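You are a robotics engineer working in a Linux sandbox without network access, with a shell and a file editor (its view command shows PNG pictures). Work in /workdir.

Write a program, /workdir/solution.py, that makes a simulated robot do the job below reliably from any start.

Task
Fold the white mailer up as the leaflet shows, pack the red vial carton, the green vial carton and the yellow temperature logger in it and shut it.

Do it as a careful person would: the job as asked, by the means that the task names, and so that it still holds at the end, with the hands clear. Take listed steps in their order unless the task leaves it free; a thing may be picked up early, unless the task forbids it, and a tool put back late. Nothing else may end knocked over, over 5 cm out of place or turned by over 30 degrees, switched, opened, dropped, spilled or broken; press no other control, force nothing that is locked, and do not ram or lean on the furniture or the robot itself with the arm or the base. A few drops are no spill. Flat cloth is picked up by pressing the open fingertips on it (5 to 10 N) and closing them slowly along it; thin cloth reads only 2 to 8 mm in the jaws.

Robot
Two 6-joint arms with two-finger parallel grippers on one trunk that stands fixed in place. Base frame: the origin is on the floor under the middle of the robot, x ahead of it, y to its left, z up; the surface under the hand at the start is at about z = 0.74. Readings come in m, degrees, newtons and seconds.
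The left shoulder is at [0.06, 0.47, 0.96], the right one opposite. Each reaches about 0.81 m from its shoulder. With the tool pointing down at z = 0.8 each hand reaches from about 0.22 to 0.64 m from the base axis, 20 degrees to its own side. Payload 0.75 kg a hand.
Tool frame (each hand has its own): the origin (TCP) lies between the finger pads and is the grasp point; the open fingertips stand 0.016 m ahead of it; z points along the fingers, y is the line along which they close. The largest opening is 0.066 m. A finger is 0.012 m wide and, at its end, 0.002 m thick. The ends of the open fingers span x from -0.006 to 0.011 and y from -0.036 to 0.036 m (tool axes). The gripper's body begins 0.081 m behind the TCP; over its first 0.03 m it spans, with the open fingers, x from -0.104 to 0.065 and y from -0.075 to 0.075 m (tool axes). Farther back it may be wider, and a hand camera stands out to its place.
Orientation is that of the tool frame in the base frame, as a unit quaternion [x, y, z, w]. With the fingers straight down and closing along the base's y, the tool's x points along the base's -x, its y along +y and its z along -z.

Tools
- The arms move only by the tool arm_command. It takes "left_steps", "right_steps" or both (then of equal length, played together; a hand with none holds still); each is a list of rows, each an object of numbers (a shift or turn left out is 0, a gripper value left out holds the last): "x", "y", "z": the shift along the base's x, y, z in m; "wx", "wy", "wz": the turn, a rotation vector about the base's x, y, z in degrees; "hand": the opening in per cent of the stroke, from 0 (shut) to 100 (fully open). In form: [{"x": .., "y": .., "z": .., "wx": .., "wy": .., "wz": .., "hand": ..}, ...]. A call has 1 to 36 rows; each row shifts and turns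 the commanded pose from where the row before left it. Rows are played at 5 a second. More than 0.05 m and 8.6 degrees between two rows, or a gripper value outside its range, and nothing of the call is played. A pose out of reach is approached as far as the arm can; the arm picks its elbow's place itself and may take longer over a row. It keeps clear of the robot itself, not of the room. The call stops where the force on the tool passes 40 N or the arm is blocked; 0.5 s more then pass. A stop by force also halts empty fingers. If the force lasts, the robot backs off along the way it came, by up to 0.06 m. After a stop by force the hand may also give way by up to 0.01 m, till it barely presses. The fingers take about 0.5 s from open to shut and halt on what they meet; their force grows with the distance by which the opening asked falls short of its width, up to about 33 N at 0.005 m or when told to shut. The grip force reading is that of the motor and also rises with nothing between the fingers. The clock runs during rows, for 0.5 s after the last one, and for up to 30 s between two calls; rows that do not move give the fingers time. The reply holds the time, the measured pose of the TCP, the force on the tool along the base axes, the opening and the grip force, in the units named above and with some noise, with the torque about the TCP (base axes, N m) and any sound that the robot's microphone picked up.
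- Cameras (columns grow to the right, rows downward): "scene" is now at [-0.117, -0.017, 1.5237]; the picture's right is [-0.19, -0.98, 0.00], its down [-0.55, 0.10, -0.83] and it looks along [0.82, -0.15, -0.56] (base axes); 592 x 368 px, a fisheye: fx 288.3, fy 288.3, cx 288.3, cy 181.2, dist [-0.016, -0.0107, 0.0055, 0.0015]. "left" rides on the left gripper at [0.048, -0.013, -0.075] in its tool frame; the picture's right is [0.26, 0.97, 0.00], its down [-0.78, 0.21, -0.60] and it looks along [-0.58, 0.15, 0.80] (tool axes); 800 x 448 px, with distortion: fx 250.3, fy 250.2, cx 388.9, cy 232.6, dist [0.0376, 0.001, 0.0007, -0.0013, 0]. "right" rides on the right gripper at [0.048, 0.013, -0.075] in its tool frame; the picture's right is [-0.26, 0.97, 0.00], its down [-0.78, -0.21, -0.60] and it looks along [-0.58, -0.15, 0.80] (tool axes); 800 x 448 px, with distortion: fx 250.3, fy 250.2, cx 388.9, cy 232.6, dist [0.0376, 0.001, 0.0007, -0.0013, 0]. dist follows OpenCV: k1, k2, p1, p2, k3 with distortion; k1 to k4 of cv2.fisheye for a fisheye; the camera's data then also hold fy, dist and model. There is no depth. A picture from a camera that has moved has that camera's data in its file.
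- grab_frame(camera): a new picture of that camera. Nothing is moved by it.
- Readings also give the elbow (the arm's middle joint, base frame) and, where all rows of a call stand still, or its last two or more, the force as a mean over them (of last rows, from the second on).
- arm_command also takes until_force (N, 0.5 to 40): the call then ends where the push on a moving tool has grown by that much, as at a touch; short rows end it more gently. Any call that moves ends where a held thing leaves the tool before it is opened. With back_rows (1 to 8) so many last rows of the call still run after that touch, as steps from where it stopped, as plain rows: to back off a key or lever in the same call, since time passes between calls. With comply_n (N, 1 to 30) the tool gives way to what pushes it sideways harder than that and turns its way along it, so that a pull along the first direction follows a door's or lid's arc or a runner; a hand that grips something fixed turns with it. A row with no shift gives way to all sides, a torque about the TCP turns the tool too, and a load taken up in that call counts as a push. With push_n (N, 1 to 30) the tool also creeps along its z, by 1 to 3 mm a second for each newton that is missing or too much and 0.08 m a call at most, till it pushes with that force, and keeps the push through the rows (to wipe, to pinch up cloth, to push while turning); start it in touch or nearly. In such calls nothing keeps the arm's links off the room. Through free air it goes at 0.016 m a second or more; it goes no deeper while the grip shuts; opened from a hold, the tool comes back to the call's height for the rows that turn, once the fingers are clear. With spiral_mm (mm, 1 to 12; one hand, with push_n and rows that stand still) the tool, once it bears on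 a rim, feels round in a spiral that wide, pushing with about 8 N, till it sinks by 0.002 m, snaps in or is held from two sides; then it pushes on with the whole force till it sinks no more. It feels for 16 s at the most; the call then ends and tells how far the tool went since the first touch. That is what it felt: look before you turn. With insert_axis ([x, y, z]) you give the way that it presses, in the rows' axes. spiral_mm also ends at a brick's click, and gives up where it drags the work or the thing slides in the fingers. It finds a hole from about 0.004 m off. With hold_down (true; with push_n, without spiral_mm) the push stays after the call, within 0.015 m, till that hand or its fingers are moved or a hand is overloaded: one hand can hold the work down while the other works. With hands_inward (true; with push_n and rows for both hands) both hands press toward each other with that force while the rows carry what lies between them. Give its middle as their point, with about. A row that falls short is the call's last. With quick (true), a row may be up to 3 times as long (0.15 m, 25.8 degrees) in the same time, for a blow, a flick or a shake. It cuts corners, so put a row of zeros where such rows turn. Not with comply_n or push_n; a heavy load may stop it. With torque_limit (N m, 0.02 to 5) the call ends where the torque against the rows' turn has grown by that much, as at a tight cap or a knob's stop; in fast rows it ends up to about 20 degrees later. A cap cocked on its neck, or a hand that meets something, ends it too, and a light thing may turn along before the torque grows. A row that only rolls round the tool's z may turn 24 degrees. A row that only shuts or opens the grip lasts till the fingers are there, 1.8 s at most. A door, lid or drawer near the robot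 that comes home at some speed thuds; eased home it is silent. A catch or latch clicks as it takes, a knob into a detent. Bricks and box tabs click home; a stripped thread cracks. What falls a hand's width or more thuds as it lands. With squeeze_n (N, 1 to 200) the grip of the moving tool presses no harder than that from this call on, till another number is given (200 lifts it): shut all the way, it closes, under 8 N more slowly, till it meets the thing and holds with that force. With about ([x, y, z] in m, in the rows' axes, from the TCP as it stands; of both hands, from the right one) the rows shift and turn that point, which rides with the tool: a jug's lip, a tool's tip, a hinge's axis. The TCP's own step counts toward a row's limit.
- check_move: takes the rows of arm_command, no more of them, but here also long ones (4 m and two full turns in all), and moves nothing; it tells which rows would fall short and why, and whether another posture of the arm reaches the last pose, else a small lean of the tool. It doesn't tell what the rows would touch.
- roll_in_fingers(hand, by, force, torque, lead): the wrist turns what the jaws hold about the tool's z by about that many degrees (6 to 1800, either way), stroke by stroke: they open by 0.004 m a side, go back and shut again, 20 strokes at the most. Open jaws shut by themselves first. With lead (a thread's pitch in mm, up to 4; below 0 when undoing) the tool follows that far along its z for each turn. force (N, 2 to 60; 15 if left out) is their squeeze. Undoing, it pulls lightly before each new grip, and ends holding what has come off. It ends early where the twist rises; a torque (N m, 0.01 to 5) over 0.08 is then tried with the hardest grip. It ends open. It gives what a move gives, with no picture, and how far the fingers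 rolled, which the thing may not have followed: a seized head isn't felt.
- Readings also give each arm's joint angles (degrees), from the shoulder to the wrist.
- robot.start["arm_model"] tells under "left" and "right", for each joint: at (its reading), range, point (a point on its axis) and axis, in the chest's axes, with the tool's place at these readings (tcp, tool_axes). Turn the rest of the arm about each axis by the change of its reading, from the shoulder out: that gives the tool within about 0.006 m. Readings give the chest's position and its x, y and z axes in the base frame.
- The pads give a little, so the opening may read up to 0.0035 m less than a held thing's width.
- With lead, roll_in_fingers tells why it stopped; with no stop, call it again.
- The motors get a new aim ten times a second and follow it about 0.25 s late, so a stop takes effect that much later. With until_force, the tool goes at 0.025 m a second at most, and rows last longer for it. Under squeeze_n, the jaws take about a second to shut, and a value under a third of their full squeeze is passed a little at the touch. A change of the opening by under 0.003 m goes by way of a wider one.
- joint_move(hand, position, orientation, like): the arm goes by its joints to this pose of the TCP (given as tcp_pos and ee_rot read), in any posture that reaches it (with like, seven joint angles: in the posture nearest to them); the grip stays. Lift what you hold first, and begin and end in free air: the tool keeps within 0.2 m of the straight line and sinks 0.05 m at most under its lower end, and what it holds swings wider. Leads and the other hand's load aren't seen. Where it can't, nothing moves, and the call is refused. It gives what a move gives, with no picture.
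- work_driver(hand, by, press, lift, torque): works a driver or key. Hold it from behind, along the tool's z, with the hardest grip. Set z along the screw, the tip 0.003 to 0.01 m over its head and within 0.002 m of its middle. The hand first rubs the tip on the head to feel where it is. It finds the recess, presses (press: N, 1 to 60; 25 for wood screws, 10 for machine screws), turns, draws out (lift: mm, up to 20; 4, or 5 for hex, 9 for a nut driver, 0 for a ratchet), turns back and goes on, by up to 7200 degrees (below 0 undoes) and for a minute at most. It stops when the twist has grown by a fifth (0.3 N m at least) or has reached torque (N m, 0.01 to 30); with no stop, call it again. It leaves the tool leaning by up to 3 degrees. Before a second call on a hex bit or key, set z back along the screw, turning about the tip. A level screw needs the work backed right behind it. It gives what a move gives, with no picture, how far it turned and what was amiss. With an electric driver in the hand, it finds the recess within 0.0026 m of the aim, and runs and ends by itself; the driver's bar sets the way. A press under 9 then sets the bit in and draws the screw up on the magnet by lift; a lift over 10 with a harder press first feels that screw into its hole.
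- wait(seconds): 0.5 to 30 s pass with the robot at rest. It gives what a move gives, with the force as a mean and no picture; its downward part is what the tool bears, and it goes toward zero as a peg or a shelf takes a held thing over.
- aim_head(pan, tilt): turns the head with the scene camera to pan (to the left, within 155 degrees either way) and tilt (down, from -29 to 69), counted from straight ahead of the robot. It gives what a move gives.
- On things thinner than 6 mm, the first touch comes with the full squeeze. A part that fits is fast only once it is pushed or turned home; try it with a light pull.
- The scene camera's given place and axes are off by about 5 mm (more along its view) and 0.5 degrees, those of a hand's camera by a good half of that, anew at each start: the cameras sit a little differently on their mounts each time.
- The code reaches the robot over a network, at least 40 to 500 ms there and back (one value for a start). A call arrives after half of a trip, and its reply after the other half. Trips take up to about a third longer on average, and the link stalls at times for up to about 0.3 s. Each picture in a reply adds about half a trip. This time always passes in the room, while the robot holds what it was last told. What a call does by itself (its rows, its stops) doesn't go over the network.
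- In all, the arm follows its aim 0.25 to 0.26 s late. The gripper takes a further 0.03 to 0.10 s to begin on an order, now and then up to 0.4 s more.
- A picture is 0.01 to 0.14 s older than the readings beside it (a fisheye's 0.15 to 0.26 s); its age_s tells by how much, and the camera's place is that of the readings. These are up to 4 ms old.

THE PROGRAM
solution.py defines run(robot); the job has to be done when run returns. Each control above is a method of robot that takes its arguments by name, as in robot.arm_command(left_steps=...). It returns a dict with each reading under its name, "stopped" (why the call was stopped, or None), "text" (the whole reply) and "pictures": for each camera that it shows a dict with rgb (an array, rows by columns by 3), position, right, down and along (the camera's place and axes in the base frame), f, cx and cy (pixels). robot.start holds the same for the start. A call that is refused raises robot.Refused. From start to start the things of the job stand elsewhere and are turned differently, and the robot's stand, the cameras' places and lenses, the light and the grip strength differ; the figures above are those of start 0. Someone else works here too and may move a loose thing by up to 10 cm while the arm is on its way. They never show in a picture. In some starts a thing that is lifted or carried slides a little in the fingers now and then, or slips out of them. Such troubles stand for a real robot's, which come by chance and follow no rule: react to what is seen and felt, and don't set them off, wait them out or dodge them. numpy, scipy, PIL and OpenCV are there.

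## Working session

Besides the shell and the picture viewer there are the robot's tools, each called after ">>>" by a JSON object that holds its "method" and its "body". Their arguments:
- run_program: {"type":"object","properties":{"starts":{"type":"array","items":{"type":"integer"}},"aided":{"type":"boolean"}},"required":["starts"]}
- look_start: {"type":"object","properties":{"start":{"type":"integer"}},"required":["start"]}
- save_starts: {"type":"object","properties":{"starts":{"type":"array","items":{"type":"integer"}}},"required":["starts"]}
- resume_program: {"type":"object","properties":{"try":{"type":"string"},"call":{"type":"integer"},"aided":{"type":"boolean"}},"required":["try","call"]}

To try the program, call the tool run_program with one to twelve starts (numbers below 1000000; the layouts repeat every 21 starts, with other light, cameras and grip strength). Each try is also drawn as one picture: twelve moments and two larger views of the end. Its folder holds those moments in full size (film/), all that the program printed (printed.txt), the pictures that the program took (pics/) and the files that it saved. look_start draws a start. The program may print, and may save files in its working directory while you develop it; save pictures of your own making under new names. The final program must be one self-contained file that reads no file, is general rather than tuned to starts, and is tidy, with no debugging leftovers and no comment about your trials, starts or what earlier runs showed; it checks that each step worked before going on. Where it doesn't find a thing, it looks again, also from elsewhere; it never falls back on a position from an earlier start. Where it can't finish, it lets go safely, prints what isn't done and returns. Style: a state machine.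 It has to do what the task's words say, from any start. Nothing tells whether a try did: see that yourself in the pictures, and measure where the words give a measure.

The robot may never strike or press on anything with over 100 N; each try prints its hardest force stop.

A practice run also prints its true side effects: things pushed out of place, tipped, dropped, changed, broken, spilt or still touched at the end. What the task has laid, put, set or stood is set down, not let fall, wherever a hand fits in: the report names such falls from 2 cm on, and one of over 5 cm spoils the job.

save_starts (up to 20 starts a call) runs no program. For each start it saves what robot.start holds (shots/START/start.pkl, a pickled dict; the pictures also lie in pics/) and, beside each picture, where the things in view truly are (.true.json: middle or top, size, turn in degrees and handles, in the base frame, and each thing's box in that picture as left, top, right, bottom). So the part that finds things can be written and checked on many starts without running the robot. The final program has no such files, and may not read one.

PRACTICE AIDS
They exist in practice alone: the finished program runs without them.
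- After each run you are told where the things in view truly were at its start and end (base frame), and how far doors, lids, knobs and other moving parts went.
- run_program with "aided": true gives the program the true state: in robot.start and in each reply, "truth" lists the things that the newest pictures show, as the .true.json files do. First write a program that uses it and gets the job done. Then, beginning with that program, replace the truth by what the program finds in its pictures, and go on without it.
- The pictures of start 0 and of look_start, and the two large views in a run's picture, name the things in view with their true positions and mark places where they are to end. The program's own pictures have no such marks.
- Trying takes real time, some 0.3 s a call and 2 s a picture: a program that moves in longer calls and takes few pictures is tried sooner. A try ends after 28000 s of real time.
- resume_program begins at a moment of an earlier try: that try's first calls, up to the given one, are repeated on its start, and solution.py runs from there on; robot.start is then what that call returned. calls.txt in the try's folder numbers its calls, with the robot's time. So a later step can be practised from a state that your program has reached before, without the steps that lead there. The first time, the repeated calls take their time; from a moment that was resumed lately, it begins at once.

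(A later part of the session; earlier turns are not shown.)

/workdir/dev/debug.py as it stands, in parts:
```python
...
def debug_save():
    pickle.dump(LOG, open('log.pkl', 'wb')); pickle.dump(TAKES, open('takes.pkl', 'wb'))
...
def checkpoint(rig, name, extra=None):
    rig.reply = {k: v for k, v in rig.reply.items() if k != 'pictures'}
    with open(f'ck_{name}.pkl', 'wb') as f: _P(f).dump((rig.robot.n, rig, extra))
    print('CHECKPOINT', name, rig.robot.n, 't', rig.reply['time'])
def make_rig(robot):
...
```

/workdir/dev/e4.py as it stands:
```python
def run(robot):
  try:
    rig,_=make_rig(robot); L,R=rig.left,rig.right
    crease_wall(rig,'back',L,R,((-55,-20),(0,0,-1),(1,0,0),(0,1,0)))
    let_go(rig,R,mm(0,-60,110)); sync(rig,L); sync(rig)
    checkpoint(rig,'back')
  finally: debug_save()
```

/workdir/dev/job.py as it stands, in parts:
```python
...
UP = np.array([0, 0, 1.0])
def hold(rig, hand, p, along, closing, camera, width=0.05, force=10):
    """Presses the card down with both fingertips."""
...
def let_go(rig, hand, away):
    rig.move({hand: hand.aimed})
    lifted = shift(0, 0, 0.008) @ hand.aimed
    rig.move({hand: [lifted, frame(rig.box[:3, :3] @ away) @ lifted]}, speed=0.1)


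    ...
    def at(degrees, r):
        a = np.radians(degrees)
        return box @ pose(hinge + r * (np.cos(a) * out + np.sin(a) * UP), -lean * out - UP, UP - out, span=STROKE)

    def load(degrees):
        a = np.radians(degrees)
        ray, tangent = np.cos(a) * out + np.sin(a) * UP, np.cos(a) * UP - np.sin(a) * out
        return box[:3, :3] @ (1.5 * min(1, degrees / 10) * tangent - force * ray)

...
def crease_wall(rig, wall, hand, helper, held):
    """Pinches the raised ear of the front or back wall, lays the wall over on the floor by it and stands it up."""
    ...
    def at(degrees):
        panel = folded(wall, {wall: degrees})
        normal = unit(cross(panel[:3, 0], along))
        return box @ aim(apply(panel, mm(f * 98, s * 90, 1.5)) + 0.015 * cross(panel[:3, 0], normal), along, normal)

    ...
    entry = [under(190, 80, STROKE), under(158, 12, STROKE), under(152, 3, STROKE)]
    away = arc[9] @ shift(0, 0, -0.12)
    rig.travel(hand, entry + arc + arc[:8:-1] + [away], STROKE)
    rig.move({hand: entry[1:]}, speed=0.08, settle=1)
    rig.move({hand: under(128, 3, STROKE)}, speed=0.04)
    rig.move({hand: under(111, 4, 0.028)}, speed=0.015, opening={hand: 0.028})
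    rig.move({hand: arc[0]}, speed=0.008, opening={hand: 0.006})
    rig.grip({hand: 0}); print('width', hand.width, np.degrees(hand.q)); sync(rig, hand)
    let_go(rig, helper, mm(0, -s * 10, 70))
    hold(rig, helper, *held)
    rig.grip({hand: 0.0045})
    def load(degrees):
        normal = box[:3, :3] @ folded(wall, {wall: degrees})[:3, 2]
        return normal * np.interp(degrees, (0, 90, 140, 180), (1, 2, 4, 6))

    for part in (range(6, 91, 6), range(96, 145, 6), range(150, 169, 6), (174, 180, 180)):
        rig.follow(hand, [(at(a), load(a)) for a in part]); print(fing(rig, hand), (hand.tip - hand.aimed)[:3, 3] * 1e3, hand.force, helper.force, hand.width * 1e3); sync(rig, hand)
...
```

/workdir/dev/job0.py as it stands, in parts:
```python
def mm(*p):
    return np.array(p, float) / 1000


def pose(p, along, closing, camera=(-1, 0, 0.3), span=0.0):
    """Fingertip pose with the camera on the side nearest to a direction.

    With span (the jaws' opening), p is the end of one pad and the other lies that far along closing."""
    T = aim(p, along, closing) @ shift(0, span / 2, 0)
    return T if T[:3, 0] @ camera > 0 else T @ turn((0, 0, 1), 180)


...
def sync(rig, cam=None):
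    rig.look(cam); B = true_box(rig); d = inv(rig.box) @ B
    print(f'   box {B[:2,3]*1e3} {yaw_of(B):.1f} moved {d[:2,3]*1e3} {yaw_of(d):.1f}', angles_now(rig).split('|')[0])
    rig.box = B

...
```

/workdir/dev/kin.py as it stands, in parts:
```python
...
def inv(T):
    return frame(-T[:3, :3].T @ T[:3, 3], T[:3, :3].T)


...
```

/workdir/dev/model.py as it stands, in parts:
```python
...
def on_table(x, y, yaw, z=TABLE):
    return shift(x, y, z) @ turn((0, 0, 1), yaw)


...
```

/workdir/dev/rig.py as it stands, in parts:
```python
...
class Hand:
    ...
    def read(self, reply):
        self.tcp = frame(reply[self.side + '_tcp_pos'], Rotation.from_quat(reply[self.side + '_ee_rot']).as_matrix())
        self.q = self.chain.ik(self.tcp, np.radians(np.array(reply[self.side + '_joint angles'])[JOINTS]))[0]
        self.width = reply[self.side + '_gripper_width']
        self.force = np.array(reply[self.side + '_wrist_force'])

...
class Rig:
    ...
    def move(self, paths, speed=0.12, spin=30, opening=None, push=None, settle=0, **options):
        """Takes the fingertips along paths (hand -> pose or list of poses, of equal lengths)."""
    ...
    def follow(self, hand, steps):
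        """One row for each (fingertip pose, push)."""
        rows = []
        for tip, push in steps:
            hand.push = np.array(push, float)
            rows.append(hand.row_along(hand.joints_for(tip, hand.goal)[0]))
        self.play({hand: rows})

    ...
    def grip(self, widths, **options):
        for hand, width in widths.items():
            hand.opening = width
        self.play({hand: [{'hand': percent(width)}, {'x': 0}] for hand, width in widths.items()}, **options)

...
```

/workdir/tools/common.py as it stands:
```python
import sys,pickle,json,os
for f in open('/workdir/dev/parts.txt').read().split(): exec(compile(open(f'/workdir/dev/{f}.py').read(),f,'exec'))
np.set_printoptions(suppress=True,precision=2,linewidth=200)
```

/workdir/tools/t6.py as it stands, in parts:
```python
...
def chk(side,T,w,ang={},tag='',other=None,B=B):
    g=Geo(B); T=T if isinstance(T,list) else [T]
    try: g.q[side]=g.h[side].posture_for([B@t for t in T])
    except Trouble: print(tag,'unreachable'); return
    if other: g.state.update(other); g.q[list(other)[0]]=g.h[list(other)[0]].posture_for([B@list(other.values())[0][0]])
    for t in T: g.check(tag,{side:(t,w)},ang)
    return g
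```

```bash
cd /workdir && cat dev/view.py dev/calib.py tools/geo.py tools/t6.py tools/build.py tools/mont.py tools/takes.py; ls start0/pics shots/0/pics
```

```text
# ---------------------------------------------------------------- pictures

class View:
    """One picture with its lens and the camera pose that the robot reported."""

    def __init__(self, pic):
        self.rgb = np.asarray(pic['rgb'])
        self.height, self.width = self.rgb.shape[:2]
        axes = np.array([pic['right'], pic['down'], pic['along']], float).T
        self.reported = frame(pic['position'], Rotation.from_matrix(axes).as_matrix())
        self.pose = self.reported
        self.focal = np.array([pic['f'], pic.get('fy', pic['f'])], float)
        self.centre = np.array([pic['cx'], pic['cy']], float)
        self.dist = np.r_[pic.get('dist', []), np.zeros(5)][:5]
        self.fisheye = pic.get('model') == 'fisheye'
        self.pale = gaussian_filter(self.rgb.min(2).astype(np.float32), 0.7)
        self.bright = gaussian_filter(self.rgb.max(2).astype(np.float32), 0.7)

    def pixels(self, X):
        """Pixels of points given in the camera's frame."""
        z = np.maximum(X[..., 2], 1e-3)
        x, y, k = X[..., 0] / z, X[..., 1] / z, self.dist
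        r2 = x * x + y * y
        if self.fisheye:
            r = np.sqrt(r2) + 1e-12
            t = np.arctan(r)
            s = t * (1 + k[0] * t ** 2 + k[1] * t ** 4 + k[2] * t ** 6 + k[3] * t ** 8) / r
            xd, yd = x * s, y * s
        else:
            r2 = np.minimum(r2, 20)
            s = 1 + k[0] * r2 + k[1] * r2 ** 2 + k[4] * r2 ** 3
            xd = x * s + 2 * k[2] * x * y + k[3] * (r2 + 2 * x * x)
            yd = y * s + k[2] * (r2 + 2 * y * y) + 2 * k[3] * x * y
        return np.stack([xd, yd], -1) * self.focal + self.centre

    def project(self, P):
        return self.pixels(apply(inv(self.pose), P))

    def inside(self, px, margin=3):
        return ((px[..., 0] > margin) & (px[..., 0] < self.width - 1 - margin)
                & (px[..., 1] > margin) & (px[..., 1] < self.height - 1 - margin))

    def rays(self, px):
        """Base-frame directions of pixels."""
        px = np.asarray(px, float).reshape(-1, 1, 2)
        K = np.array([[self.focal[0], 0, self.centre[0]], [0, self.focal[1], self.centre[1]], [0, 0, 1]])
        if self.fisheye:
            xy = cv2.fisheye.undistortPoints(px, K, self.dist[:4].copy())
        else:
            xy = cv2.undistortPoints(px, K, self.dist)
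        return np.c_[xy.reshape(-1, 2), np.ones(len(px))] @ self.pose[:3, :3].T

    def on_plane(self, px, z):
        d = self.rays(px)
        return self.pose[:3, 3] + d * ((z - self.pose[2, 3]) / np.minimum(d[:, 2], -1e-3))[:, None]

    def sample(self, image, px):
        return map_coordinates(image, [px[..., 1], px[..., 0]], order=1, mode='nearest')

    def normals(self, X, tangent, outward):
        """Pixels of edge points (camera frame) and the edges' outward normals in the picture."""
        px = self.pixels(X)
        t = self.pixels(X + 1e-3 * tangent) - px
        n = np.c_[t[:, 1], -t[:, 0]] / (np.linalg.norm(t, axis=1)[:, None] + 1e-9)
        side = ((self.pixels(X + 1e-3 * outward) - px) * n).sum(1)
        return px, n * np.where(side < 0, -1, 1)[:, None]

    def find_steps(self, image, px, n, reach, least, floor=None):
        """Along each normal, the strongest fall of the image (not to below floor): offsets, and which were found."""
        s = np.arange(-reach - 2, reach + 2.1, 0.5)
        line = self.sample(image, px[:, None] + n[:, None] * s[None, :, None])
        fall = line[:, :-4] - line[:, 4:]
        if floor is not None:
            fall = np.where(np.c_[line[:, 8:], np.repeat(line[:, -1:], 4, 1)] > floor, fall, 0)
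        k = np.clip(np.argmax(fall, 1), 1, fall.shape[1] - 2)
        i = np.arange(len(k))
        bend = fall[i, k - 1] - 2 * fall[i, k] + fall[i, k + 1]
        fine = 0.25 * (fall[i, k - 1] - fall[i, k + 1]) / np.where(bend < -1e-6, bend, -1e9)
        offset = s[2:-2][k] + np.clip(fine, -0.5, 0.5)
        return offset, (fall[i, k] > least) & (np.abs(offset) < reach) & self.inside(px)


def sample_edges(segments, spacing):
    """Points, tangents and outward normals along (start, end, outward) segments."""
    P, T, N = [], [], []
    for a, b, out in segments:
        a, b = np.asarray(a, float), np.asarray(b, float)
        n = max(1, int(np.linalg.norm(b - a) / spacing))
        for t in (np.arange(n) + 0.5) / n:
            P.append(a + t * (b - a))
            T.append(unit(b - a))
            N.append(out)
    return np.array(P), np.array(T), np.array(N, float)


def nudged(T, d):
    """A pose shifted by d[:3] and turned by d[3:] about its own origin, along the outer axes."""
    return frame(T[:3, 3] + d[:3], rotm(d[3:]) @ T[:3, :3])


def fit_camera(view, pose, edges, image, reaches, sigma, least, floor=None):
    """Camera pose (in the edges' frame) that lays the model's edges on the picture's.

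    Returns the pose, its information matrix, and the number of edge points that agree."""
    P, T, N = edges
    start, prior = pose, np.diag(1 / np.repeat(sigma, 3) ** 2)
    for reach in reaches:
        R = pose[:3, :3]
        X = apply(inv(pose), P)
        px, n = view.normals(X, T @ R, N @ R)
        offset, ok = view.find_steps(image, px, n, reach, least, floor)
        ok &= X[:, 2] > 0.02
        goal, n, Q = (px + n * offset[:, None])[ok], n[ok], P[ok]

        def misses(camera):
            return ((view.pixels(apply(inv(camera), Q)) - goal) * n).sum(1)

        for _ in range(4):
            r = misses(pose)
            J = np.stack([(misses(nudged(pose, d)) - r) / 1e-5 for d in np.eye(6) * 1e-5], 1)
            scale = 0.2 * reach + 0.1
            w = 1 / (scale ** 2 + r ** 2)
            info = J.T @ (J * w[:, None])
            away = np.r_[pose[:3, 3] - start[:3, 3], rotv(pose @ inv(start))]
            pose = nudged(pose, -np.linalg.solve(info + prior, J.T @ (w * r) + prior @ away))
    return pose, info, int((np.abs(misses(pose)) < 0.8).sum())


def finger_edges(width, shape=None):
    """The outline of both fingertips as the hand's own camera sees it, in the tool frame."""
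    far0, far1, near0, near1, pad, back, rise = FINGER if shape is None else shape
    segments = []
    for s in (-1, 1):
        y = width / 2
        segments += [((far0, s * (y + rise), 0.015), (far1, s * (y + pad), -0.012), (-1, 0, 0)),
                     ((near0, s * (y + rise + 0.002), 0.015), (near1, s * (y + back), -0.012), (1, s, 0))]
        segments += [((far0 + 0.002, s * (y + rise), 0.016), (near0 - 0.002, s * (y + rise), 0.016), (0, 0, 1))] * 3
    return sample_edges(segments, 0.0015)


FINGER = (-0.0018, -0.0111, 0.0085, 0.0144, 0.0026, 0.0124, 0.0002)


def fit_mount(view, mount, width, shape=None):
    """Where the camera sits on its hand, from the fingertips in its picture."""
    edges = P, T, N = finger_edges(width, shape)
    dark = -np.log(view.bright + 10)
    steps = np.arange(-0.009, 0.0091, 0.001)
    trials = np.stack(np.meshgrid(steps, steps, steps[::2]), -1).reshape(-1, 3)
    R = mount[:3, :3]
    X = apply(inv(mount), P)
    n = view.normals(X, T @ R, N @ R)[1]
    px = view.pixels(X[None] - trials[:, None])
    score = np.clip(view.sample(dark, px - 2 * n) - view.sample(dark, px + 2 * n), -0.3, 0.5).mean(1)
    guess = mount @ frame(trials[np.argmax(score)])
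    image = -np.minimum(view.bright, 140)
    return fit_camera(view, guess, edges, image, (5, 3, 2), (0.005, np.radians(0.02)), 4)


# ---------------------------------------------------------------- calibration on the flat blank

def sight_blank(view, box, wide=True):
    """Fits the flat blank in a hand's picture. Returns the camera's pose in its frame and the fit's weight."""
    floor = 0.55 * np.median(view.pale[view.pale > 45])
    reaches = (30, 20, 12, 8, 5, 3, 3) if wide else (10, 6, 4, 3, 3)
    pose, info, count = fit_camera(view, inv(box) @ view.pose, BLANK_EDGES, view.pale, reaches,
                                   (0.006, np.radians(1.5)), 14, min(floor, 48))
    return (pose, info) if count > 90 else None


def calibrate(hands, sightings, box):
    """Finds the arms' errors and the blank's place that agree best with all sightings."""
    from_x = lambda x: shift(0, 0, x[3]) @ box @ shift(x[0], x[1], 0) @ turn((0, 0, 1), np.degrees(x[2]))
    size = len(ERROR_SIGMA)
    play = np.diag(np.r_[[0.0007] * 3, [np.radians(0.15)] * 3] ** 2)
    weights = [np.linalg.cholesky(np.linalg.inv(4 * np.linalg.inv(info) + play)).T for _, _, info in sightings]

    def residuals(x):
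        errors = {hand: x[4 + size * i:4 + size * (i + 1)] for i, hand in enumerate(hands)}
        out = [x[:4] / (0.05, 0.05, 0.2, 0.002)] + [e / ERROR_SIGMA for e in errors.values()]
        for (view, pose, _), weight in zip(sightings, weights):
            model = inv(from_x(x)) @ view.hand.camera(view.q, errors[view.hand])
            out.append(weight @ np.r_[model[:3, 3] - pose[:3, 3], rotv(model @ inv(pose))])
        return np.concatenate(out)

    x = np.r_[np.zeros(4), np.concatenate([hand.error for hand in hands])]
    for _ in range(3):
        r = residuals(x)
        J = np.stack([(residuals(x + d) - r) / 1e-5 for d in np.eye(len(x)) * 1e-5], 1)
        w = 1 / np.sqrt(1 + (r / 3) ** 2)
        x = x - np.linalg.lstsq(J * w[:, None], r * w, rcond=None)[0]
    for i, hand in enumerate(hands):
        hand.error = x[4 + size * i:4 + size * (i + 1)]
    return from_x(x), float(np.sqrt(np.mean(residuals(x) ** 2)))
# offline geometry checks: exec after common.py
from scipy.spatial import cKDTree, ConvexHull
ST=pickle.load(open('/workdir/shots/0/start.pkl','rb'))
def _box(x,y,z): return np.array([(a,b,c) for a in x for b in y for c in z],float)
SECT=[(.016,.002,-.002,.0085),(-.005,.010,-.009,.013),(-.022,.018,-.015,.017),(-.045,.026,-.025,.022),(-.078,.028,-.03,.025)]
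def gripper_parts(side,w):
    P={}
    for s in(-1,1):
        for i,(a,b) in enumerate(zip(SECT,SECT[1:])):
            P[f'f{"+" if s>0 else "-"}{i}']=np.array([(x,s*(w/2+t),z) for z,T,x0,x1 in(a,b) for x in(x0,x1) for t in(0,T)])
    o=-.013 if side=='left' else .013
    P['rail']=_box((-.035,.02),(-.075,.075),(-.078,-.11)); P['cam']=_box((.03,.065),(o-.025,o+.025),(-.075,-.105))
    P['dummy']=np.r_[_box((-.06,-.104),(-.025,.025),(-.09,)),_box((-.04,-.11),(-.025,.025),(-.15,))]
    P['wrist']=_box((-.03,.03),(-.035,.035),(-.11,-.22))
    return P
def _surf(V,d=0.003):
    H=ConvexHull(V,qhull_options='QJ'); out=[]
    for t in H.simplices:
        a,b,c=V[t]; n=int(max(np.linalg.norm(b-a),np.linalg.norm(c-a),np.linalg.norm(c-b))/d)+1
        i,j=np.meshgrid(np.arange(n+1),np.arange(n+1)); k=i+j<=n
        out.append(a+np.outer(i[k]/n,b-a)+np.outer(j[k]/n,c-a))
    out=np.vstack(out); return out[np.unique(np.round(out/d*1.5),axis=0,return_index=True)[1]]
_C={}
def cloud(side,w):
    k=(side,round(w,3))
    if k not in _C: _C[k]={n:_surf(V,0.0015 if n[-1]=='0' else 0.004) for n,V in gripper_parts(side,w).items()}
    return _C[k]
def panel_dist(P,name,angles,B):
    X=apply(inv(B@folded(name,angles)),P); poly=PANELS[name][3]
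    a=poly; b=np.roll(poly,-1,0); e=b-a
    t=np.clip(((X[:,None,:2]-a)*e).sum(2)/(e*e).sum(1),0,1); d=np.linalg.norm(X[:,None,:2]-a-t[...,None]*e,axis=2).min(1)
    cr=e[:,0]*(X[:,None,1]-a[:,1])-e[:,1]*(X[:,None,0]-a[:,0]); ins=(cr>=0).all(1)|(cr<=0).all(1)
    h=np.abs(X[:,2]-CARD/2)-CARD/2
    return np.where(ins,np.where(h<0.0008,-np.maximum(d,1e-4),h),np.hypot(d,np.maximum(h,0))).min()
class Geo:
    def __init__(s,B):
        s.B=B; s.h={k:Hand(k,ST) for k in SIDES}; s.q={k:s.h[k].q for k in SIDES}; s.frames=[]; s.state={}
    def check(s,tag,poses,angles,near=0.004,draw=True,quiet=False):
        """poses: side -> (tip pose in box frame, width)"""
        s.state.update(poses); out=[tag]; allp={}; solids=[]
        for k,(T,w) in s.state.items():
            T=s.B@T; q,miss=s.h[k].joints_for(T,s.q[k]); s.q[k]=q; tool=T@inv(TIP)
            C={n:apply(tool,V) for n,V in cloud(k,w).items()}
            _,pts,_=s.h[k].chain.links(q)
            arm=pts[2]+np.outer(np.linspace(0,1,40),pts[4]-pts[2])
            allp[k]=np.vstack(list(C.values())); solids+=[(apply(tool,V),(70,70,150) if k=='left' else (70,130,70)) for V in gripper_parts(k,w).values()]
            if k not in poses: continue
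            body=np.vstack([v for n,v in C.items() if n[0]!='f']); A=allp[k]; low=A[(A[:,2]>0.79)&(A[:,2]<0.92)]
            m=f"{k[0].upper()} q{np.degrees(q).round().astype(int)}"
            if miss>0.001: m+=f' MISS {miss*1e3:.0f}'
            if body[:,2].min()<TABLE+0.02: m+=f' bodyz {(body[:,2].min()-TABLE)*1e3:.0f}'
            if A[:,2].min()<TABLE-0.0005: m+=f' TABLE {(A[:,2].min()-TABLE)*1e3:.0f}'
            if len(low) and low[:,0].min()<0.19: m+=f' deck {low[:,0].min()*1e3:.0f}'
            if ((arm[:,2]<0.94)&(arm[:,0]<0.21)).any(): m+=' ARMDECK'
            for p in PANELS:
                if panel_dist(A[::7],p,angles,s.B)>0.02: continue
                hits={n:panel_dist(V,p,angles,s.B) for n,V in C.items()}; hits={n:d for n,d in hits.items() if d<near}
                if hits: n=min(hits,key=hits.get); m+=f" [{p}:{n} {hits[n]*1e3:.0f}]"
            out.append(m)
        if len(allp)==2:
            d=cKDTree(allp['left']).query(allp['right'][::2])[0].min()
            if d<0.04: out.append(f'HANDS {d*1e3:.0f}')
        if not quiet: print(' '.join(out))
        if draw: s.frames.append((tag,solids,dict(angles)))
    def draw(s,views=((0,10),(90,10),(30,50)),cols=2,size=(300,230),sel=None):
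        ims=[]
        for tag,solids,angles in (s.frames if sel is None else [s.frames[i] for i in sel]):
            row=[]
            for az,el in views:
                az,el=np.radians([az,el]); f=np.array([np.cos(az)*np.cos(el),np.sin(az)*np.cos(el),-np.sin(el)]); r=unit(cross(f,(0,0,1))); u=cross(r,f)
                W,H=size; im=np.full((H,W,3),110,np.uint8); zb=np.full((H,W),9.); c=s.B[:3,3]+(0.01,0,0.07); k=W/0.5; tris=[]
                for p in PANELS:
                    V=apply(s.B@folded(p,angles),np.c_[PANELS[p][3],np.full(len(PANELS[p][3]),CARD/2)]); tris.append((V,(235,240,240),True))
                for V,col in solids:
                    for t in ConvexHull(V,qhull_options='QJ').simplices: tris.append((V[t],col,False))
                yy,xx=np.mgrid[:H,:W]
                for V,col,line in tris:
                    X=np.c_[W/2+k*(V-c)@r,H/2-k*(V-c)@u,(V-c)@f]; m=np.zeros((H,W),np.uint8); cv2.fillPoly(m,[np.round(X[:,:2]).astype(np.int32)],1)
                    if line: cv2.polylines(m,[np.round(X[:,:2]).astype(np.int32)],True,2)
                    i=m>0; co=np.linalg.lstsq(np.c_[X[:,:2],np.ones(len(X))],X[:,2],rcond=None)[0]
                    z=np.clip(co[0]*xx[i]+co[1]*yy[i]+co[2],X[:,2].min(),X[:,2].max()); ok=z<zb[i]+(0.001 if line else 0)
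                    n=cross(V[1]-V[0],V[2]-V[0]); n=n/(np.linalg.norm(n)+1e-12); sh=0.6+0.4*abs(n@unit((.3,.5,.8)))
                    I,J=yy[i][ok],xx[i][ok]; zb[I,J]=z[ok]; im[I,J]=np.where((m[I,J]==2)[:,None],30,np.array(col)*sh)
                row.append(im)
            row=np.hstack(row); cv2.putText(row,tag,(3,14),0,0.5,(0,255,255),1); ims.append(row)
        while len(ims)%cols: ims.append(ims[0]*0)
        cv2.imwrite('/workdir/v/a.png',np.vstack([np.hstack(ims[i:i+cols]) for i in range(0,len(ims),cols)]))
def mm(*p): return np.array(p,float)/1000
exec(open('/workdir/tools/common.py').read()); exec(open('/workdir/tools/geo.py').read()); exec(open('/workdir/dev/job0.py').read())
B=on_table(0.35,-0.04,-10)
def chk(side,T,w,ang={},tag='',other=None,B=B):
    g=Geo(B); T=T if isinstance(T,list) else [T]
    try: g.q[side]=g.h[side].posture_for([B@t for t in T])
    except Trouble: print(tag,'unreachable'); return
    if other: g.state.update(other); g.q[list(other)[0]]=g.h[list(other)[0]].posture_for([B@list(other.values())[0][0]])
    for t in T: g.check(tag,{side:(t,w)},ang)
    return g
import sys,base64,os
os.chdir('/workdir')
# build.py exp [ckpt file]
src=''.join(open(f'dev/{f}.py').read()+'\n' for f in open('dev/parts.txt').read().split()+['debug']+sys.argv[1].split(','))
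if len(sys.argv)>2:
    src=src.replace('RESUME = None','RESUME = %r'%base64.b64encode(open(sys.argv[2],'rb').read()).decode())
open('solution.py','w').write(src); compile(src,'s','exec')
import cv2,numpy as np,glob,sys,os
# usage: mont.py rundir pattern/list cols scale
d=sys.argv[1]; sel=sys.argv[2]; cols=int(sys.argv[3]); sc=float(sys.argv[4])
f=sorted(glob.glob(d+'/pics/*.png'))
f=[n for n in f if not os.path.basename(n).startswith('000')]
if sel!='all':
    if sel in('left','right','scene'): f=[n for n in f if sel in os.path.basename(n)]
    else: f=[f[i] for i in eval(sel)]
W,H=int(800*sc),int(448*sc); a=[]
for n in f:
    im=cv2.imread(n)
    if 'scene' in n: im=im[120:300,140:460]
    else: im=im[::-1,::-1]
    im=cv2.resize(im,(W,H),interpolation=cv2.INTER_AREA if im.shape[1]>W else cv2.INTER_CUBIC)
    cv2.putText(im,os.path.basename(n)[:-4],(3,14),0,0.5,(0,255,255),1); a.append(im)
while len(a)%cols: a.append(a[0]*0)
cv2.imwrite('v/a.png',np.vstack([np.hstack(a[i:i+cols]) for i in range(0,len(a),cols)]))
exec(open('/workdir/tools/common.py').read())
np.set_printoptions(suppress=True,precision=1,linewidth=200)
st=pickle.load(open('/workdir/shots/0/start.pkl','rb')); H={s:Hand(s,st) for s in SIDES}
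import glob
d=glob.glob(f'/workdir/runs/{sys.argv[1]}*')[0]; D=pickle.load(open(d+'/takes.pkl','rb'))
if len(sys.argv)>2:
  for n,r in D:
    if int(sys.argv[3])<=n<=int(sys.argv[4]):
        c,q,F,M,aimed,tip,push=r[sys.argv[2]]; h=H[sys.argv[2]]; qc=h.chain.ik(c,q)[0]
        print(n,'tip',(tip[:3,3]-(0,0,.74))*1e3,'off',(tip-aimed)[:3,3]*1e3,'push',push,'F',F,'dq',np.degrees(qc-q),'q',np.degrees(q).round())
else:
  for s in SIDES:
    X=[];Y=[];h=H[s]
    for n,r in D:
        c,q,F,M,aimed,tip,push=r[s]; T,J=h.chain.jacobian(q); X.append(h.chain.ik(c,q)[0]-q); Y.append(-J.T@np.r_[F,M])
    X=np.array(X);Y=np.array(Y)
    for j in range(6):
        A=np.c_[X[:,j],np.ones(len(X))]; k=np.linalg.lstsq(A,Y[:,j],rcond=None)[0]; print(s,j,k,np.std(Y[:,j]-A@k).round(2),np.std(Y[:,j]).round(2))
shots/0/pics:
000_left.json
000_left.png
000_left.true.json
000_right.json
000_right.png
000_right.true.json
000_scene.json
000_scene.png
000_scene.true.json

start0/pics:
000_left.json
000_left.png
000_right.json
000_right.png
000_scene.json
000_scene.png
```

View /workdir/start0/pics/000_scene.png

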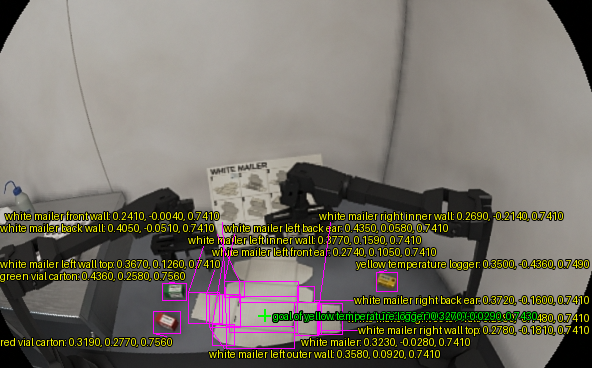

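```bash
cd /workdir && ls v runs/029_start0 runs/029_start0/* | head -80; cat runs/029_start0/printed.txt | cut -c1-260; python3 -c "
import json
for t in json.load(open('shots/0/pics/000_scene.true.json')): print(t)
" | cut -c1-400
```

```text
runs/029_start0/calls.txt
runs/029_start0/ck_back.pkl
runs/029_start0/film.png
runs/029_start0/log.pkl
runs/029_start0/printed.txt
runs/029_start0/solution.py
runs/029_start0/takes.pkl

runs/029_start0:
calls.txt
ck_back.pkl
film
film.png
log.pkl
pics
printed.txt
solution.py
takes.pkl

runs/029_start0/film:
00_36s.png
01_42s.png
02_49s.png
03_60s.png
04_66s.png
05_72s.png
06_78s.png
07_85s.png
08_90s.png
09_104s.png
10_104s.png
11_104s.png

runs/029_start0/pics:
055_left.json
055_left.png
068_left.json
068_left.png
078_left.json
078_left.png
080_left.json
080_left.png
083_left.json
083_left.png
085_left.json
085_left.png
087_left.json
087_left.png
090_left.json
090_left.png
096_left.json
096_left.png
097_scene.json
097_scene.png

v:
a.png
scenes0.png
scenes1.png
width 0.002 [  32.6   54.1   74.3 -120.7  -50.2  159.3]
   box [346.4 -37.1] -13.2 moved [0.4 0.2] -0.2 left back ear=42 
[ 73.2 105.2  23.4] [ 15.  -10.4  -9.6] [-0.8  3.3 12.6] [-118.8  -48.1  121.2]
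   box [343.8 -34.3] -11.6 moved [-3.1  2.1] 1.6 left back ear=42 front wall=2 back wall=20 lid=-1 
[ 60.5 104.5  26.5] [13.6 -7.1 -8. ] [ 0.1  2.8 10.2] [-117.8  -46.8   66.7]
   box [343.8 -35.4] -12.7 moved [ 0.3 -1.1] -1.1 left back ear=2 front wall=2 back wall=86 
[ 47.7 108.8  26.9] [16.8 -6.3 -6.3] [-1.7  1.6 10.9] [-115.  -45.   16.]
   box [341.7 -33.4] -11.3 moved [-2.5  1.5] 1.5 left back ear=-24 front wall=2 back wall=113 lid=-17 
[ 45.5 107.1  21.8] [13.1 -5.5  1.5] [-4.4  2.8  7.7] [-111.5  -43.4  -12.3]
   box [340.5 -33.2] -11.0 moved [-1.2 -0. ] 0.3 left back ear=-28 back wall=129 lid=-46 
[ 44.8 104.5  19.7] [ 4.3  0.8 15.3] [-4.6  2.4  9.3] [-109.3  -43.   -28.5]
   box [338.8 -33.7] -12.3 moved [-1.6 -0.8] -1.2 left back ear=-31 left lid wing=9 back wall=139 lid=-63 
[ 60.3 103.7  28.3] [-11.6   5.4   1.6] [-3.9  1.1 12.5] [-118.6  -47.9   66. ]
   box [340.5 -34.2] -12.0 moved [ 1.8 -0.1] 0.2 left back ear=-1 front wall=2 left lid wing=1 back wall=88 lid=-32 
   box [342.3 -35. ] -11.9 moved [ 1.9 -0.5] 0.2 left lid wing=1 left back ear=-7 right back ear=-1 back wall=68 
   box [342.3 -35. ] -11.9 moved [0. 0.] -0.0 left lid wing=1 left back ear=-7 right back ear=-1 back wall=68 
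CHECKPOINT back 76 t 104.1
time_s
things
```

```bash
cd /workdir && python3 -c "
import json
for t in json.load(open('shots/0/pics/000_scene.true.json'))['things']: print(t)
" | cut -c1-420; ls runs/00[3-9]*/pics | head -80
```

```text
{'name': 'white mailer', 'centre': [0.323, -0.028, 0.741], 'size': [0.186, 0.108, 0.003], 'yaw': -106.0, 'tilt': 0, 'foot_top_z': [0.74, 0.743], 'box': [229, 296, 297, 332]}
{'name': 'red vial carton', 'centre': [0.319, 0.277, 0.756], 'size': [0.064, 0.032, 0.032], 'yaw': -115.0, 'tilt': 0, 'foot_top_z': [0.74, 0.772], 'box': [153, 311, 180, 333]}
{'name': 'white mailer inside', 'top': [0.327, -0.029, 0.743], 'size': [0.142, 0.081], 'yaw': -106.0}
{'name': 'green vial carton', 'centre': [0.436, 0.258, 0.756], 'size': [0.064, 0.032, 0.032], 'yaw': -93.0, 'tilt': 0, 'foot_top_z': [0.74, 0.772], 'box': [162, 283, 186, 300]}
{'name': 'yellow temperature logger', 'centre': [0.35, -0.436, 0.749], 'size': [0.06, 0.036, 0.018], 'yaw': -130.0, 'tilt': 0, 'foot_top_z': [0.74, 0.758], 'box': [376, 272, 397, 291]}
{'name': 'white mailer left wall top', 'centre': [0.367, 0.126, 0.741], 'moves': 'turns', 'axis': [0.96, -0.28, 0.0], 'pivot': [0.366, 0.123, 0.741], 'now': 0.0, 'shut_open': [90.0, 0.0], 'box': [206, 294, 222, 323]}
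{'name': 'white mailer left outer wall', 'centre': [0.358, 0.092, 0.741], 'moves': 'turns', 'axis': [0.96, -0.28, 0.0], 'pivot': [0.349, 0.062, 0.741], 'now': -0.0, 'shut_open': [90.0, 0.0], 'box': [209, 294, 240, 327]}
{'name': 'white mailer left front ear', 'centre': [0.274, 0.105, 0.741], 'handles': [[0.283, 0.122, 0.741]], 'moves': 'turns', 'axis': [0.96, -0.28, 0.0], 'pivot': [0.265, 0.083, 0.741], 'now': -0.0, 'shut_open': [90.0, 0.0], 'box': [212, 324, 234, 345]}
{'name': 'white mailer left inner wall', 'centre': [0.377, 0.159, 0.741], 'handles': [[0.384, 0.181, 0.741]], 'moves': 'turns', 'axis': [0.96, -0.28, 0.0], 'pivot': [0.368, 0.129, 0.741], 'now': 0.0, 'shut_open': [90.0, 0.0], 'box': [188, 292, 219, 323]}
{'name': 'white mailer right back ear', 'centre': [0.372, -0.16, 0.741], 'handles': [[0.363, -0.177, 0.741]], 'moves': 'turns', 'axis': [-0.96, 0.28, 0.0], 'pivot': [0.381, -0.138, 0.741], 'now': 0.0, 'shut_open': [90.0, 0.0], 'box': [297, 286, 314, 302]}
{'name': 'white mailer right outer wall', 'centre': [0.288, -0.148, 0.741], 'moves': 'turns', 'axis': [-0.96, 0.28, 0.0], 'pivot': [0.297, -0.117, 0.741], 'now': -0.0, 'shut_open': [90.0, 0.0], 'box': [294, 302, 318, 335]}
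{'name': 'white mailer right wall top', 'centre': [0.278, -0.181, 0.741], 'moves': 'turns', 'axis': [-0.96, 0.28, 0.0], 'pivot': [0.279, -0.178, 0.741], 'now': 0.0, 'shut_open': [90.0, 0.0], 'box': [317, 304, 321, 334]}
{'name': 'white mailer left back ear', 'centre': [0.435, 0.058, 0.741], 'handles': [[0.437, 0.077, 0.741]], 'moves': 'turns', 'axis': [0.96, -0.28, 0.0], 'pivot': [0.431, 0.035, 0.741], 'now': 0.0, 'shut_open': [90.0, 0.0], 'box': [224, 281, 244, 297]}
{'name': 'white mailer right inner wall', 'centre': [0.269, -0.214, 0.741], 'handles': [[0.262, -0.236, 0.741]], 'moves': 'turns', 'axis': [-0.96, 0.28, 0.0], 'pivot': [0.277, -0.184, 0.741], 'now': 0.0, 'shut_open': [90.0, 0.0], 'box': [319, 303, 342, 334]}
{'name': 'white mailer back wall', 'centre': [0.405, -0.051, 0.741], 'moves': 'turns', 'axis': [-0.28, -0.96, 0.0], 'pivot': [0.375, -0.043, 0.741], 'now': -0.0, 'shut_open': [90.0, 0.0], 'box': [239, 281, 298, 302]}
{'name': 'white mailer front wall', 'centre': [0.241, -0.004, 0.741], 'moves': 'turns', 'axis': [0.28, 0.96, 0.0], 'pivot': [0.271, -0.012, 0.741], 'now': 0.0, 'shut_open': [90.0, 0.0], 'box': [226, 326, 294, 348]}
runs/003_start0/pics:
000_left.json
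000_left.png
000_right.json
000_right.png
000_scene.json
000_scene.png
005_right.json
005_right.png
007_right.json
007_right.png
009_right.json
009_right.png
011_right.json
011_right.png
014_right.json
014_right.png
016_scene.json
016_scene.png

runs/004_start0/pics:
000_left.json
000_left.png
000_right.json
000_right.png
000_scene.json
000_scene.png
005_right.json
005_right.png
007_right.json
007_right.png
009_right.json
009_right.png
011_right.json
011_right.png
013_right.json
013_right.png
016_right.json
016_right.png
019_right.json
019_right.png
022_right.json
022_right.png
024_scene.json
024_scene.png

runs/005_start0/pics:
000_left.json
000_left.png
000_right.json
000_right.png
000_scene.json
000_scene.png
006_right.json
006_right.png
008_right.json
008_right.png
010_right.json
010_right.png
013_right.json
013_right.png
015_right.json
015_right.png
017_right.json
017_right.png
020_right.json
020_right.png
022_right.json
022_right.png
024_right.json
024_right.png
027_right.json
027_right.png
029_right.json
029_right.png
033_left.json
033_left.png
036_left.json
036_left.png
038_left.json
```

View /workdir/runs/029_start0/film.png

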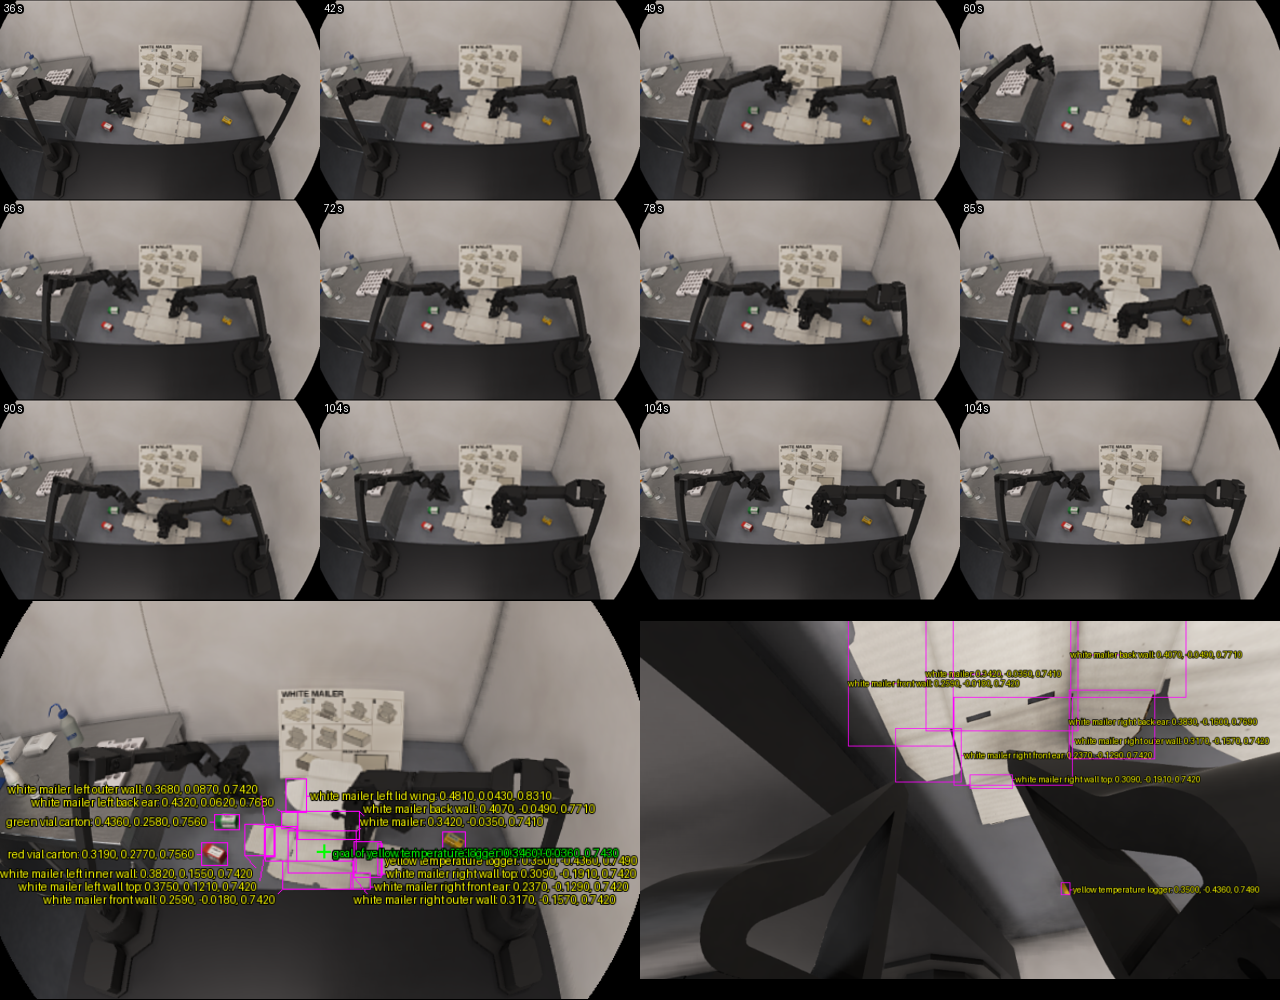

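```bash
cd /workdir
python3 - <<'E'
import re
s=open('/workdir/dev/job.py').read()
i=s.index("    let_go(rig, helper, mm(0, -s * 10, 70))")
s=s[:i]+'''    let_go(rig, helper, mm(0, -s * 150, 70))
    def load(degrees):
        return -UP * np.interp(degrees, (0, 60, 120, 180), (0, 0, 3, 6))

    for part in (range(6, 91, 6), range(96, 133, 6), range(138, 163, 6), (168, 174, 180, 180)):
        rig.follow(hand, [(at(a), load(a)) for a in part]); print(part[-1], (inv(box) @ hand.tip - inv(box) @ hand.aimed)[:3, 3] * 1e3, hand.force, hand.width * 1e3); sync(rig, helper)
    rig.follow(hand, [(at(a), load(a) * max(0, a - 140) / 40) for a in range(174, 89, -6)]); sync(rig, hand)
    rig.grip({hand: 0.02})
    rig.move({hand: away})
'''
open('/workdir/dev/job.py','w').write(s)
open('/workdir/dev/e4.py','w').write('''def run(robot):
  try:
    rig,_=make_rig(robot); L,R=rig.left,rig.right
    crease_wall(rig,'back',L,R,None)
    sync(rig,L); sync(rig)
    checkpoint(rig,'back')
  finally: debug_save()
''')
E
python3 tools/build.py job0,job,e4 runs/027_start0/ck_ear.pkl; ls runs/027_start0; cat runs/027_start0/printed.txt | cut -c1-200
```

```text
calls.txt
ck_back.pkl
ck_ear.pkl
ck_up.pkl
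film
film.png
log.pkl
pics
printed.txt
solution.py
takes.pkl
top [ 80.2 116.2  27.5] [-11.   11.2   2.7]
   box [345.9 -37.2] -13.1 moved [ 1.7 -2.5] -0.1 left back ear=12 
CHECKPOINT ear 42 t 58.1
width 0.0021 33.5
   box [345.9 -37.1] -13.1 moved [-0.   0.1] -0.0 left back ear=42 
[ 78.1 103.9  18.4] [ 14.7 -10.8  -8.3] [-0.5  2.2 10.5]
   box [343.6 -34.3] -11.7 moved [-2.9  2.2] 1.4 left back ear=43 front wall=1 back wall=10 lid=-1 
[ 69.3 102.4  31.5] [12.4 -8.4 -5.4] [0.2 2.5 6.4]
   box [342.9 -33.8] -11.9 moved [-0.8  0.3] -0.2 left back ear=40 front wall=2 back wall=41 lid=-1 
[ 50.2 104.6  26.4] [10.3 -5.8 -9.2] [-0.3  2.4  9.3]
   box [343.7 -34.8] -12.5 moved [ 1.1 -0.8] -0.6 left back ear=12 front wall=2 back wall=96 
CHECKPOINT up 62 t 85.8
   box [342.7 -35.9] -12.5 moved [-0.8 -1.3] 0.0 left back ear=12 back wall=96 
   box [335.2 -30.5] -17.2 moved [-8.4  3.7] -4.7 left back ear=16 back wall=96 right outer wall=1 
   box [285.    7.4] -36.4 moved [-59.2  21.3] -19.2 lid=1 back wall=60 tuck flap=-1 left back ear=17 
[113.8 -21.8  30.2] [10.   7.8 -5. ]
   box [262.   26.4] -43.0 moved [-29.8   1.6] -6.6 lid=1 back wall=60 tuck flap=-1 left back ear=17 
[135.  -13.3  17.2] [ 9.   8.3 -5.4]
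   box [252.2  42.8] -43.2 moved [-18.4   5.3] -0.2 back wall=63 lid=1 left back ear=17 tuck flap=-1 
[148.3 -20.6   3.7] [ 2.1 -0.2  4.3]
   box [251.2  49.2] -41.7 moved [-5.1  3.9] 1.5 back wall=64 lid=1 left back ear=17 tuck flap=-1 
[153.2 -31.   -0.5] [ 5.4  5.6 13.4]
   box [251.1  49.5] -41.7 moved [-0.3  0.2] 0.0 back wall=63 lid=1 left back ear=17 tuck flap=-1 
   box [251.4  50.1] -41.7 moved [-0.2  0.7] 0.0 left back ear=17 tuck flap=-1 lid=1 back wall=51 front wall=1 
   box [251.4  50.1] -41.7 moved [-0.  -0.1] 0.0 left back ear=17 tuck flap=-1 lid=1 back wall=51 
CHECKPOINT back 84 t 111.2
```

>>> {"method": "resume_program", "body": {"try": "027_start0", "call": 42, "aided": true}}

```text
start 0: the program ran to its end; ended at 96 s after 26 calls; force stops 0; side effects: none; picture: runs/032_start0/film.png
truly, at the start (base frame, m): white mailer middle [0.323, -0.028, 0.741], turned -106.0 degrees; red vial carton middle [0.319, 0.277, 0.756], turned -115.0 degrees; white mailer inside top [0.327, -0.029, 0.743], turned -106.0 degrees; green vial carton middle [0.436, 0.258, 0.756], turned -93.0 degrees; yellow temperature logger middle [0.35, -0.436, 0.749], turned -130.0 degrees; white mailer left wall top middle [0.367, 0.126, 0.741], turned to 0.0 degrees (shut 90.0, open 0.0); white mailer left outer wall middle [0.358, 0.092, 0.741], turned to -0.0 degrees (shut 90.0, open 0.0); white mailer left front ear middle [0.274, 0.105, 0.741], turned to -0.0 degrees (shut 90.0, open 0.0); white mailer left inner wall middle [0.377, 0.159, 0.741], turned to 0.0 degrees (shut 90.0, open 0.0); white mailer right back ear middle [0.372, -0.16, 0.741], turned to 0.0 degrees (shut 90.0, open 0.0); white mailer right outer wall middle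 [0.288, -0.148, 0.741], turned to -0.0 degrees (shut 90.0, open 0.0); white mailer right wall top middle [0.278, -0.181, 0.741], turned to 0.0 degrees (shut 90.0, open 0.0); white mailer left back ear middle [0.435, 0.058, 0.741], turned to 0.0 degrees (shut 90.0, open 0.0); white mailer right inner wall middle [0.269, -0.214, 0.741], turned to 0.0 degrees (shut 90.0, open 0.0); white mailer back wall middle [0.405, -0.051, 0.741], turned to -0.0 degrees (shut 90.0, open 0.0); white mailer front wall middle [0.241, -0.004, 0.741], turned to 0.0 degrees (shut 90.0, open 0.0)
truly, at the end (base frame, m): white mailer middle [0.35, 0.154, 0.757], turned 167.0 degrees; red vial carton middle [0.498, 0.409, 0.756], turned -43.0 degrees; white mailer inside top [0.349, 0.15, 0.757], turned 167.0 degrees; yellow temperature logger middle [0.35, -0.436, 0.749], turned -130.0 degrees; white mailer left front ear middle [0.479, 0.206, 0.781], turned to 0.2 degrees (shut 90.0, open 0.0); white mailer left outer wall middle [0.472, 0.125, 0.757], turned to 0.0 degrees (shut 90.0, open 0.0); white mailer left wall top middle [0.505, 0.118, 0.757], turned to -0.0 degrees (shut 90.0, open 0.0); white mailer front wall middle [0.368, 0.233, 0.782], turned to 1.0 degrees (shut 90.0, open 0.0); white mailer left back ear middle [0.424, 0.052, 0.765], turned to 76.6 degrees (shut 90.0, open 0.0); white mailer left inner wall middle [0.539, 0.11, 0.757], turned to -0.0 degrees (shut 90.0, open 0.0); white mailer back wall middle [0.331, 0.072, 0.742], turned to 16.2 degrees (shut 90.0, open 0.0); white mailer tuck flap middle [0.294, -0.087, 0.742], turned to 0.0 degrees (shut 90.0, open 0.0); white mailer left lid wing middle [0.414, -0.033, 0.742], turned to 0.4 degrees (shut 90.0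, open 0.0); white mailer right front ear middle [0.257, 0.258, 0.781], turned to 0.2 degrees (shut 90.0, open 0.0); white mailer right outer wall middle [0.228, 0.182, 0.757], turned to 0.0 degrees (shut 90.0, open 0.0); white mailer lid middle [0.312, -0.009, 0.742], turned to 0.2 degrees (shut 90.0, open 0.0)
truly, parts that move: white mailer left wall top turns from 90 (shut) to 0 (open) degrees: 0 at the start, 0 to 0 on the way, -0 at the end; white mailer left outer wall turns from 90 (shut) to 0 (open) degrees: -0 at the start, -0 to 1.9 on the way, 0 at the end; white mailer left front ear turns from 90 (shut) to 0 (open) degrees: -0 at the start, -0 to 0.2 on the way, 0.2 at the end; white mailer left inner wall turns from 90 (shut) to 0 (open) degrees: 0 at the start, 0 to 0 on the way, -0 at the end; white mailer right back ear turns from 90 (shut) to 0 (open) degrees: 0 at the start, 0 to 0.2 on the way, 0.2 at the end; white mailer right outer wall turns from 90 (shut) to 0 (open) degrees: -0 at the start, -0 to 0.1 on the way, 0 at the end; white mailer right wall top turns from 90 (shut) to 0 (open) degrees: 0 at the start, 0 to 0 on the way, -0 at the end; white mailer left back ear turns from 90 (shut) to 0 (open) degrees: 0 at the start, 0 to 137 on the way, 76.6 at the end
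width 0.0019 [  32.1   56.    70.3 -122.1  -51.4  161.4]
   box [345.9 -37.1] -13.1 moved [-0.   0.1] -0.0 left back ear=42 
90 [-1.  -1.2 -2.6] [ 8.3 -6.4 -0.3] 2.2
   box [337.7 138.3] -97.3 moved [-47.7 169. ] -84.2 left back ear=86 back wall=45 front wall=1 
132 [-2.2  3.5 -8.8] [ 7.4 -4.1 -2.8] 2.1
   box [451.8 167. ] -160.8 moved [-43.  109.5] -63.5 left back ear=127 back wall=24 front wall=1 
162 [ 0.6  5.5 -7.7] [ 4.2 -0.2  8.6] 2.1
   box [478.7 141.9] 178.8 moved [-17.2  32.5] -20.3 left back ear=135 back wall=17 lid=-1 left outer wall=2 
180 [5.  5.5 1.3] [ 3.4  4.7 19.3] 1.8
   box [486.3 129.2] 171.9 moved [-7.9 12.6] -6.9 left back ear=137 back wall=16 lid=2 left outer wall=1 
   box [353.5 152.5] -104.5 moved [134.8  -4.4] 83.6 left back ear=91 back wall=42 front wall=1 
   box [349.8 153.1] -102.9 moved [ 0.3 -3.8] 1.6 front wall=1 left back ear=77 back wall=16 
   box [349.7 153. ] -102.9 moved [ 0.1 -0.1] -0.0 front wall=1 left back ear=77 back wall=16 
CHECKPOINT back 68 t 95.5
```

```bash
cd /workdir
cat > tools/t7.py <<'E'
exec(open('/workdir/tools/t6.py').read())
B=on_table(0.345,-0.037,-13)
for along in((-0.15,0.8,-0.57),(-0.3,0.7,-0.7),(0,0.8,-0.55)):
  T=pose(mm(-32,-122,3),along,(1,0,0),camera=(0,0,1))
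  for a in(0,140,160,175):
    chk('right',[T],0.02,{'back':a,'left back ear':-40},tag=f'{along} {a}',B=B)
E
python3 tools/t7.py
```

```text
(-0.15, 0.8, -0.57) 0 R q[ 33  37 137 122  52  12] bodyz -26 TABLE -26 [right outer:f+0 -31] [right top:f+1 4]
(-0.15, 0.8, -0.57) 140 R q[ 33  37 137 122  52  12] bodyz -26 TABLE -26 [right outer:f+0 -31] [right top:f+1 4]
(-0.15, 0.8, -0.57) 160 R q[ 33  37 137 122  52  12] bodyz -26 TABLE -26 [right outer:f+0 -31] [right top:f+1 4]
(-0.15, 0.8, -0.57) 175 R q[ 33  37 137 122  52  12] bodyz -26 TABLE -26 [right outer:f+0 -31] [right top:f+1 4] [right wing:f-0 -5]
(-0.3, 0.7, -0.7) 0 R q[ 33  34 130  97  43  38] bodyz -6 TABLE -6 [right outer:f+0 -31]
(-0.3, 0.7, -0.7) 140 R q[ 33  34 130  97  43  38] bodyz -6 TABLE -6 [right outer:f+0 -31]
(-0.3, 0.7, -0.7) 160 R q[ 33  34 130  97  43  38] bodyz -6 TABLE -6 [right outer:f+0 -31]
(-0.3, 0.7, -0.7) 175 R q[ 33  34 130  97  43  38] bodyz -6 TABLE -6 [right outer:f+0 -31] [right wing:f-0 -5]
(0, 0.8, -0.55) 0 R q[ 38  37 141 141  54   1] bodyz -25 TABLE -25 deck 186 [right outer:f+0 -32]
(0, 0.8, -0.55) 140 R q[ 38  37 141 141  54   1] bodyz -25 TABLE -25 deck 186 [right outer:f+0 -32]
(0, 0.8, -0.55) 160 R q[ 38  37 141 141  54   1] bodyz -25 TABLE -25 deck 186 [right outer:f+0 -32]
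(0, 0.8, -0.55) 175 R q[ 38  37 141 141  54   1] bodyz -25 TABLE -25 deck 186 [right outer:f+0 -32] [right wing:f-0 -6]
```

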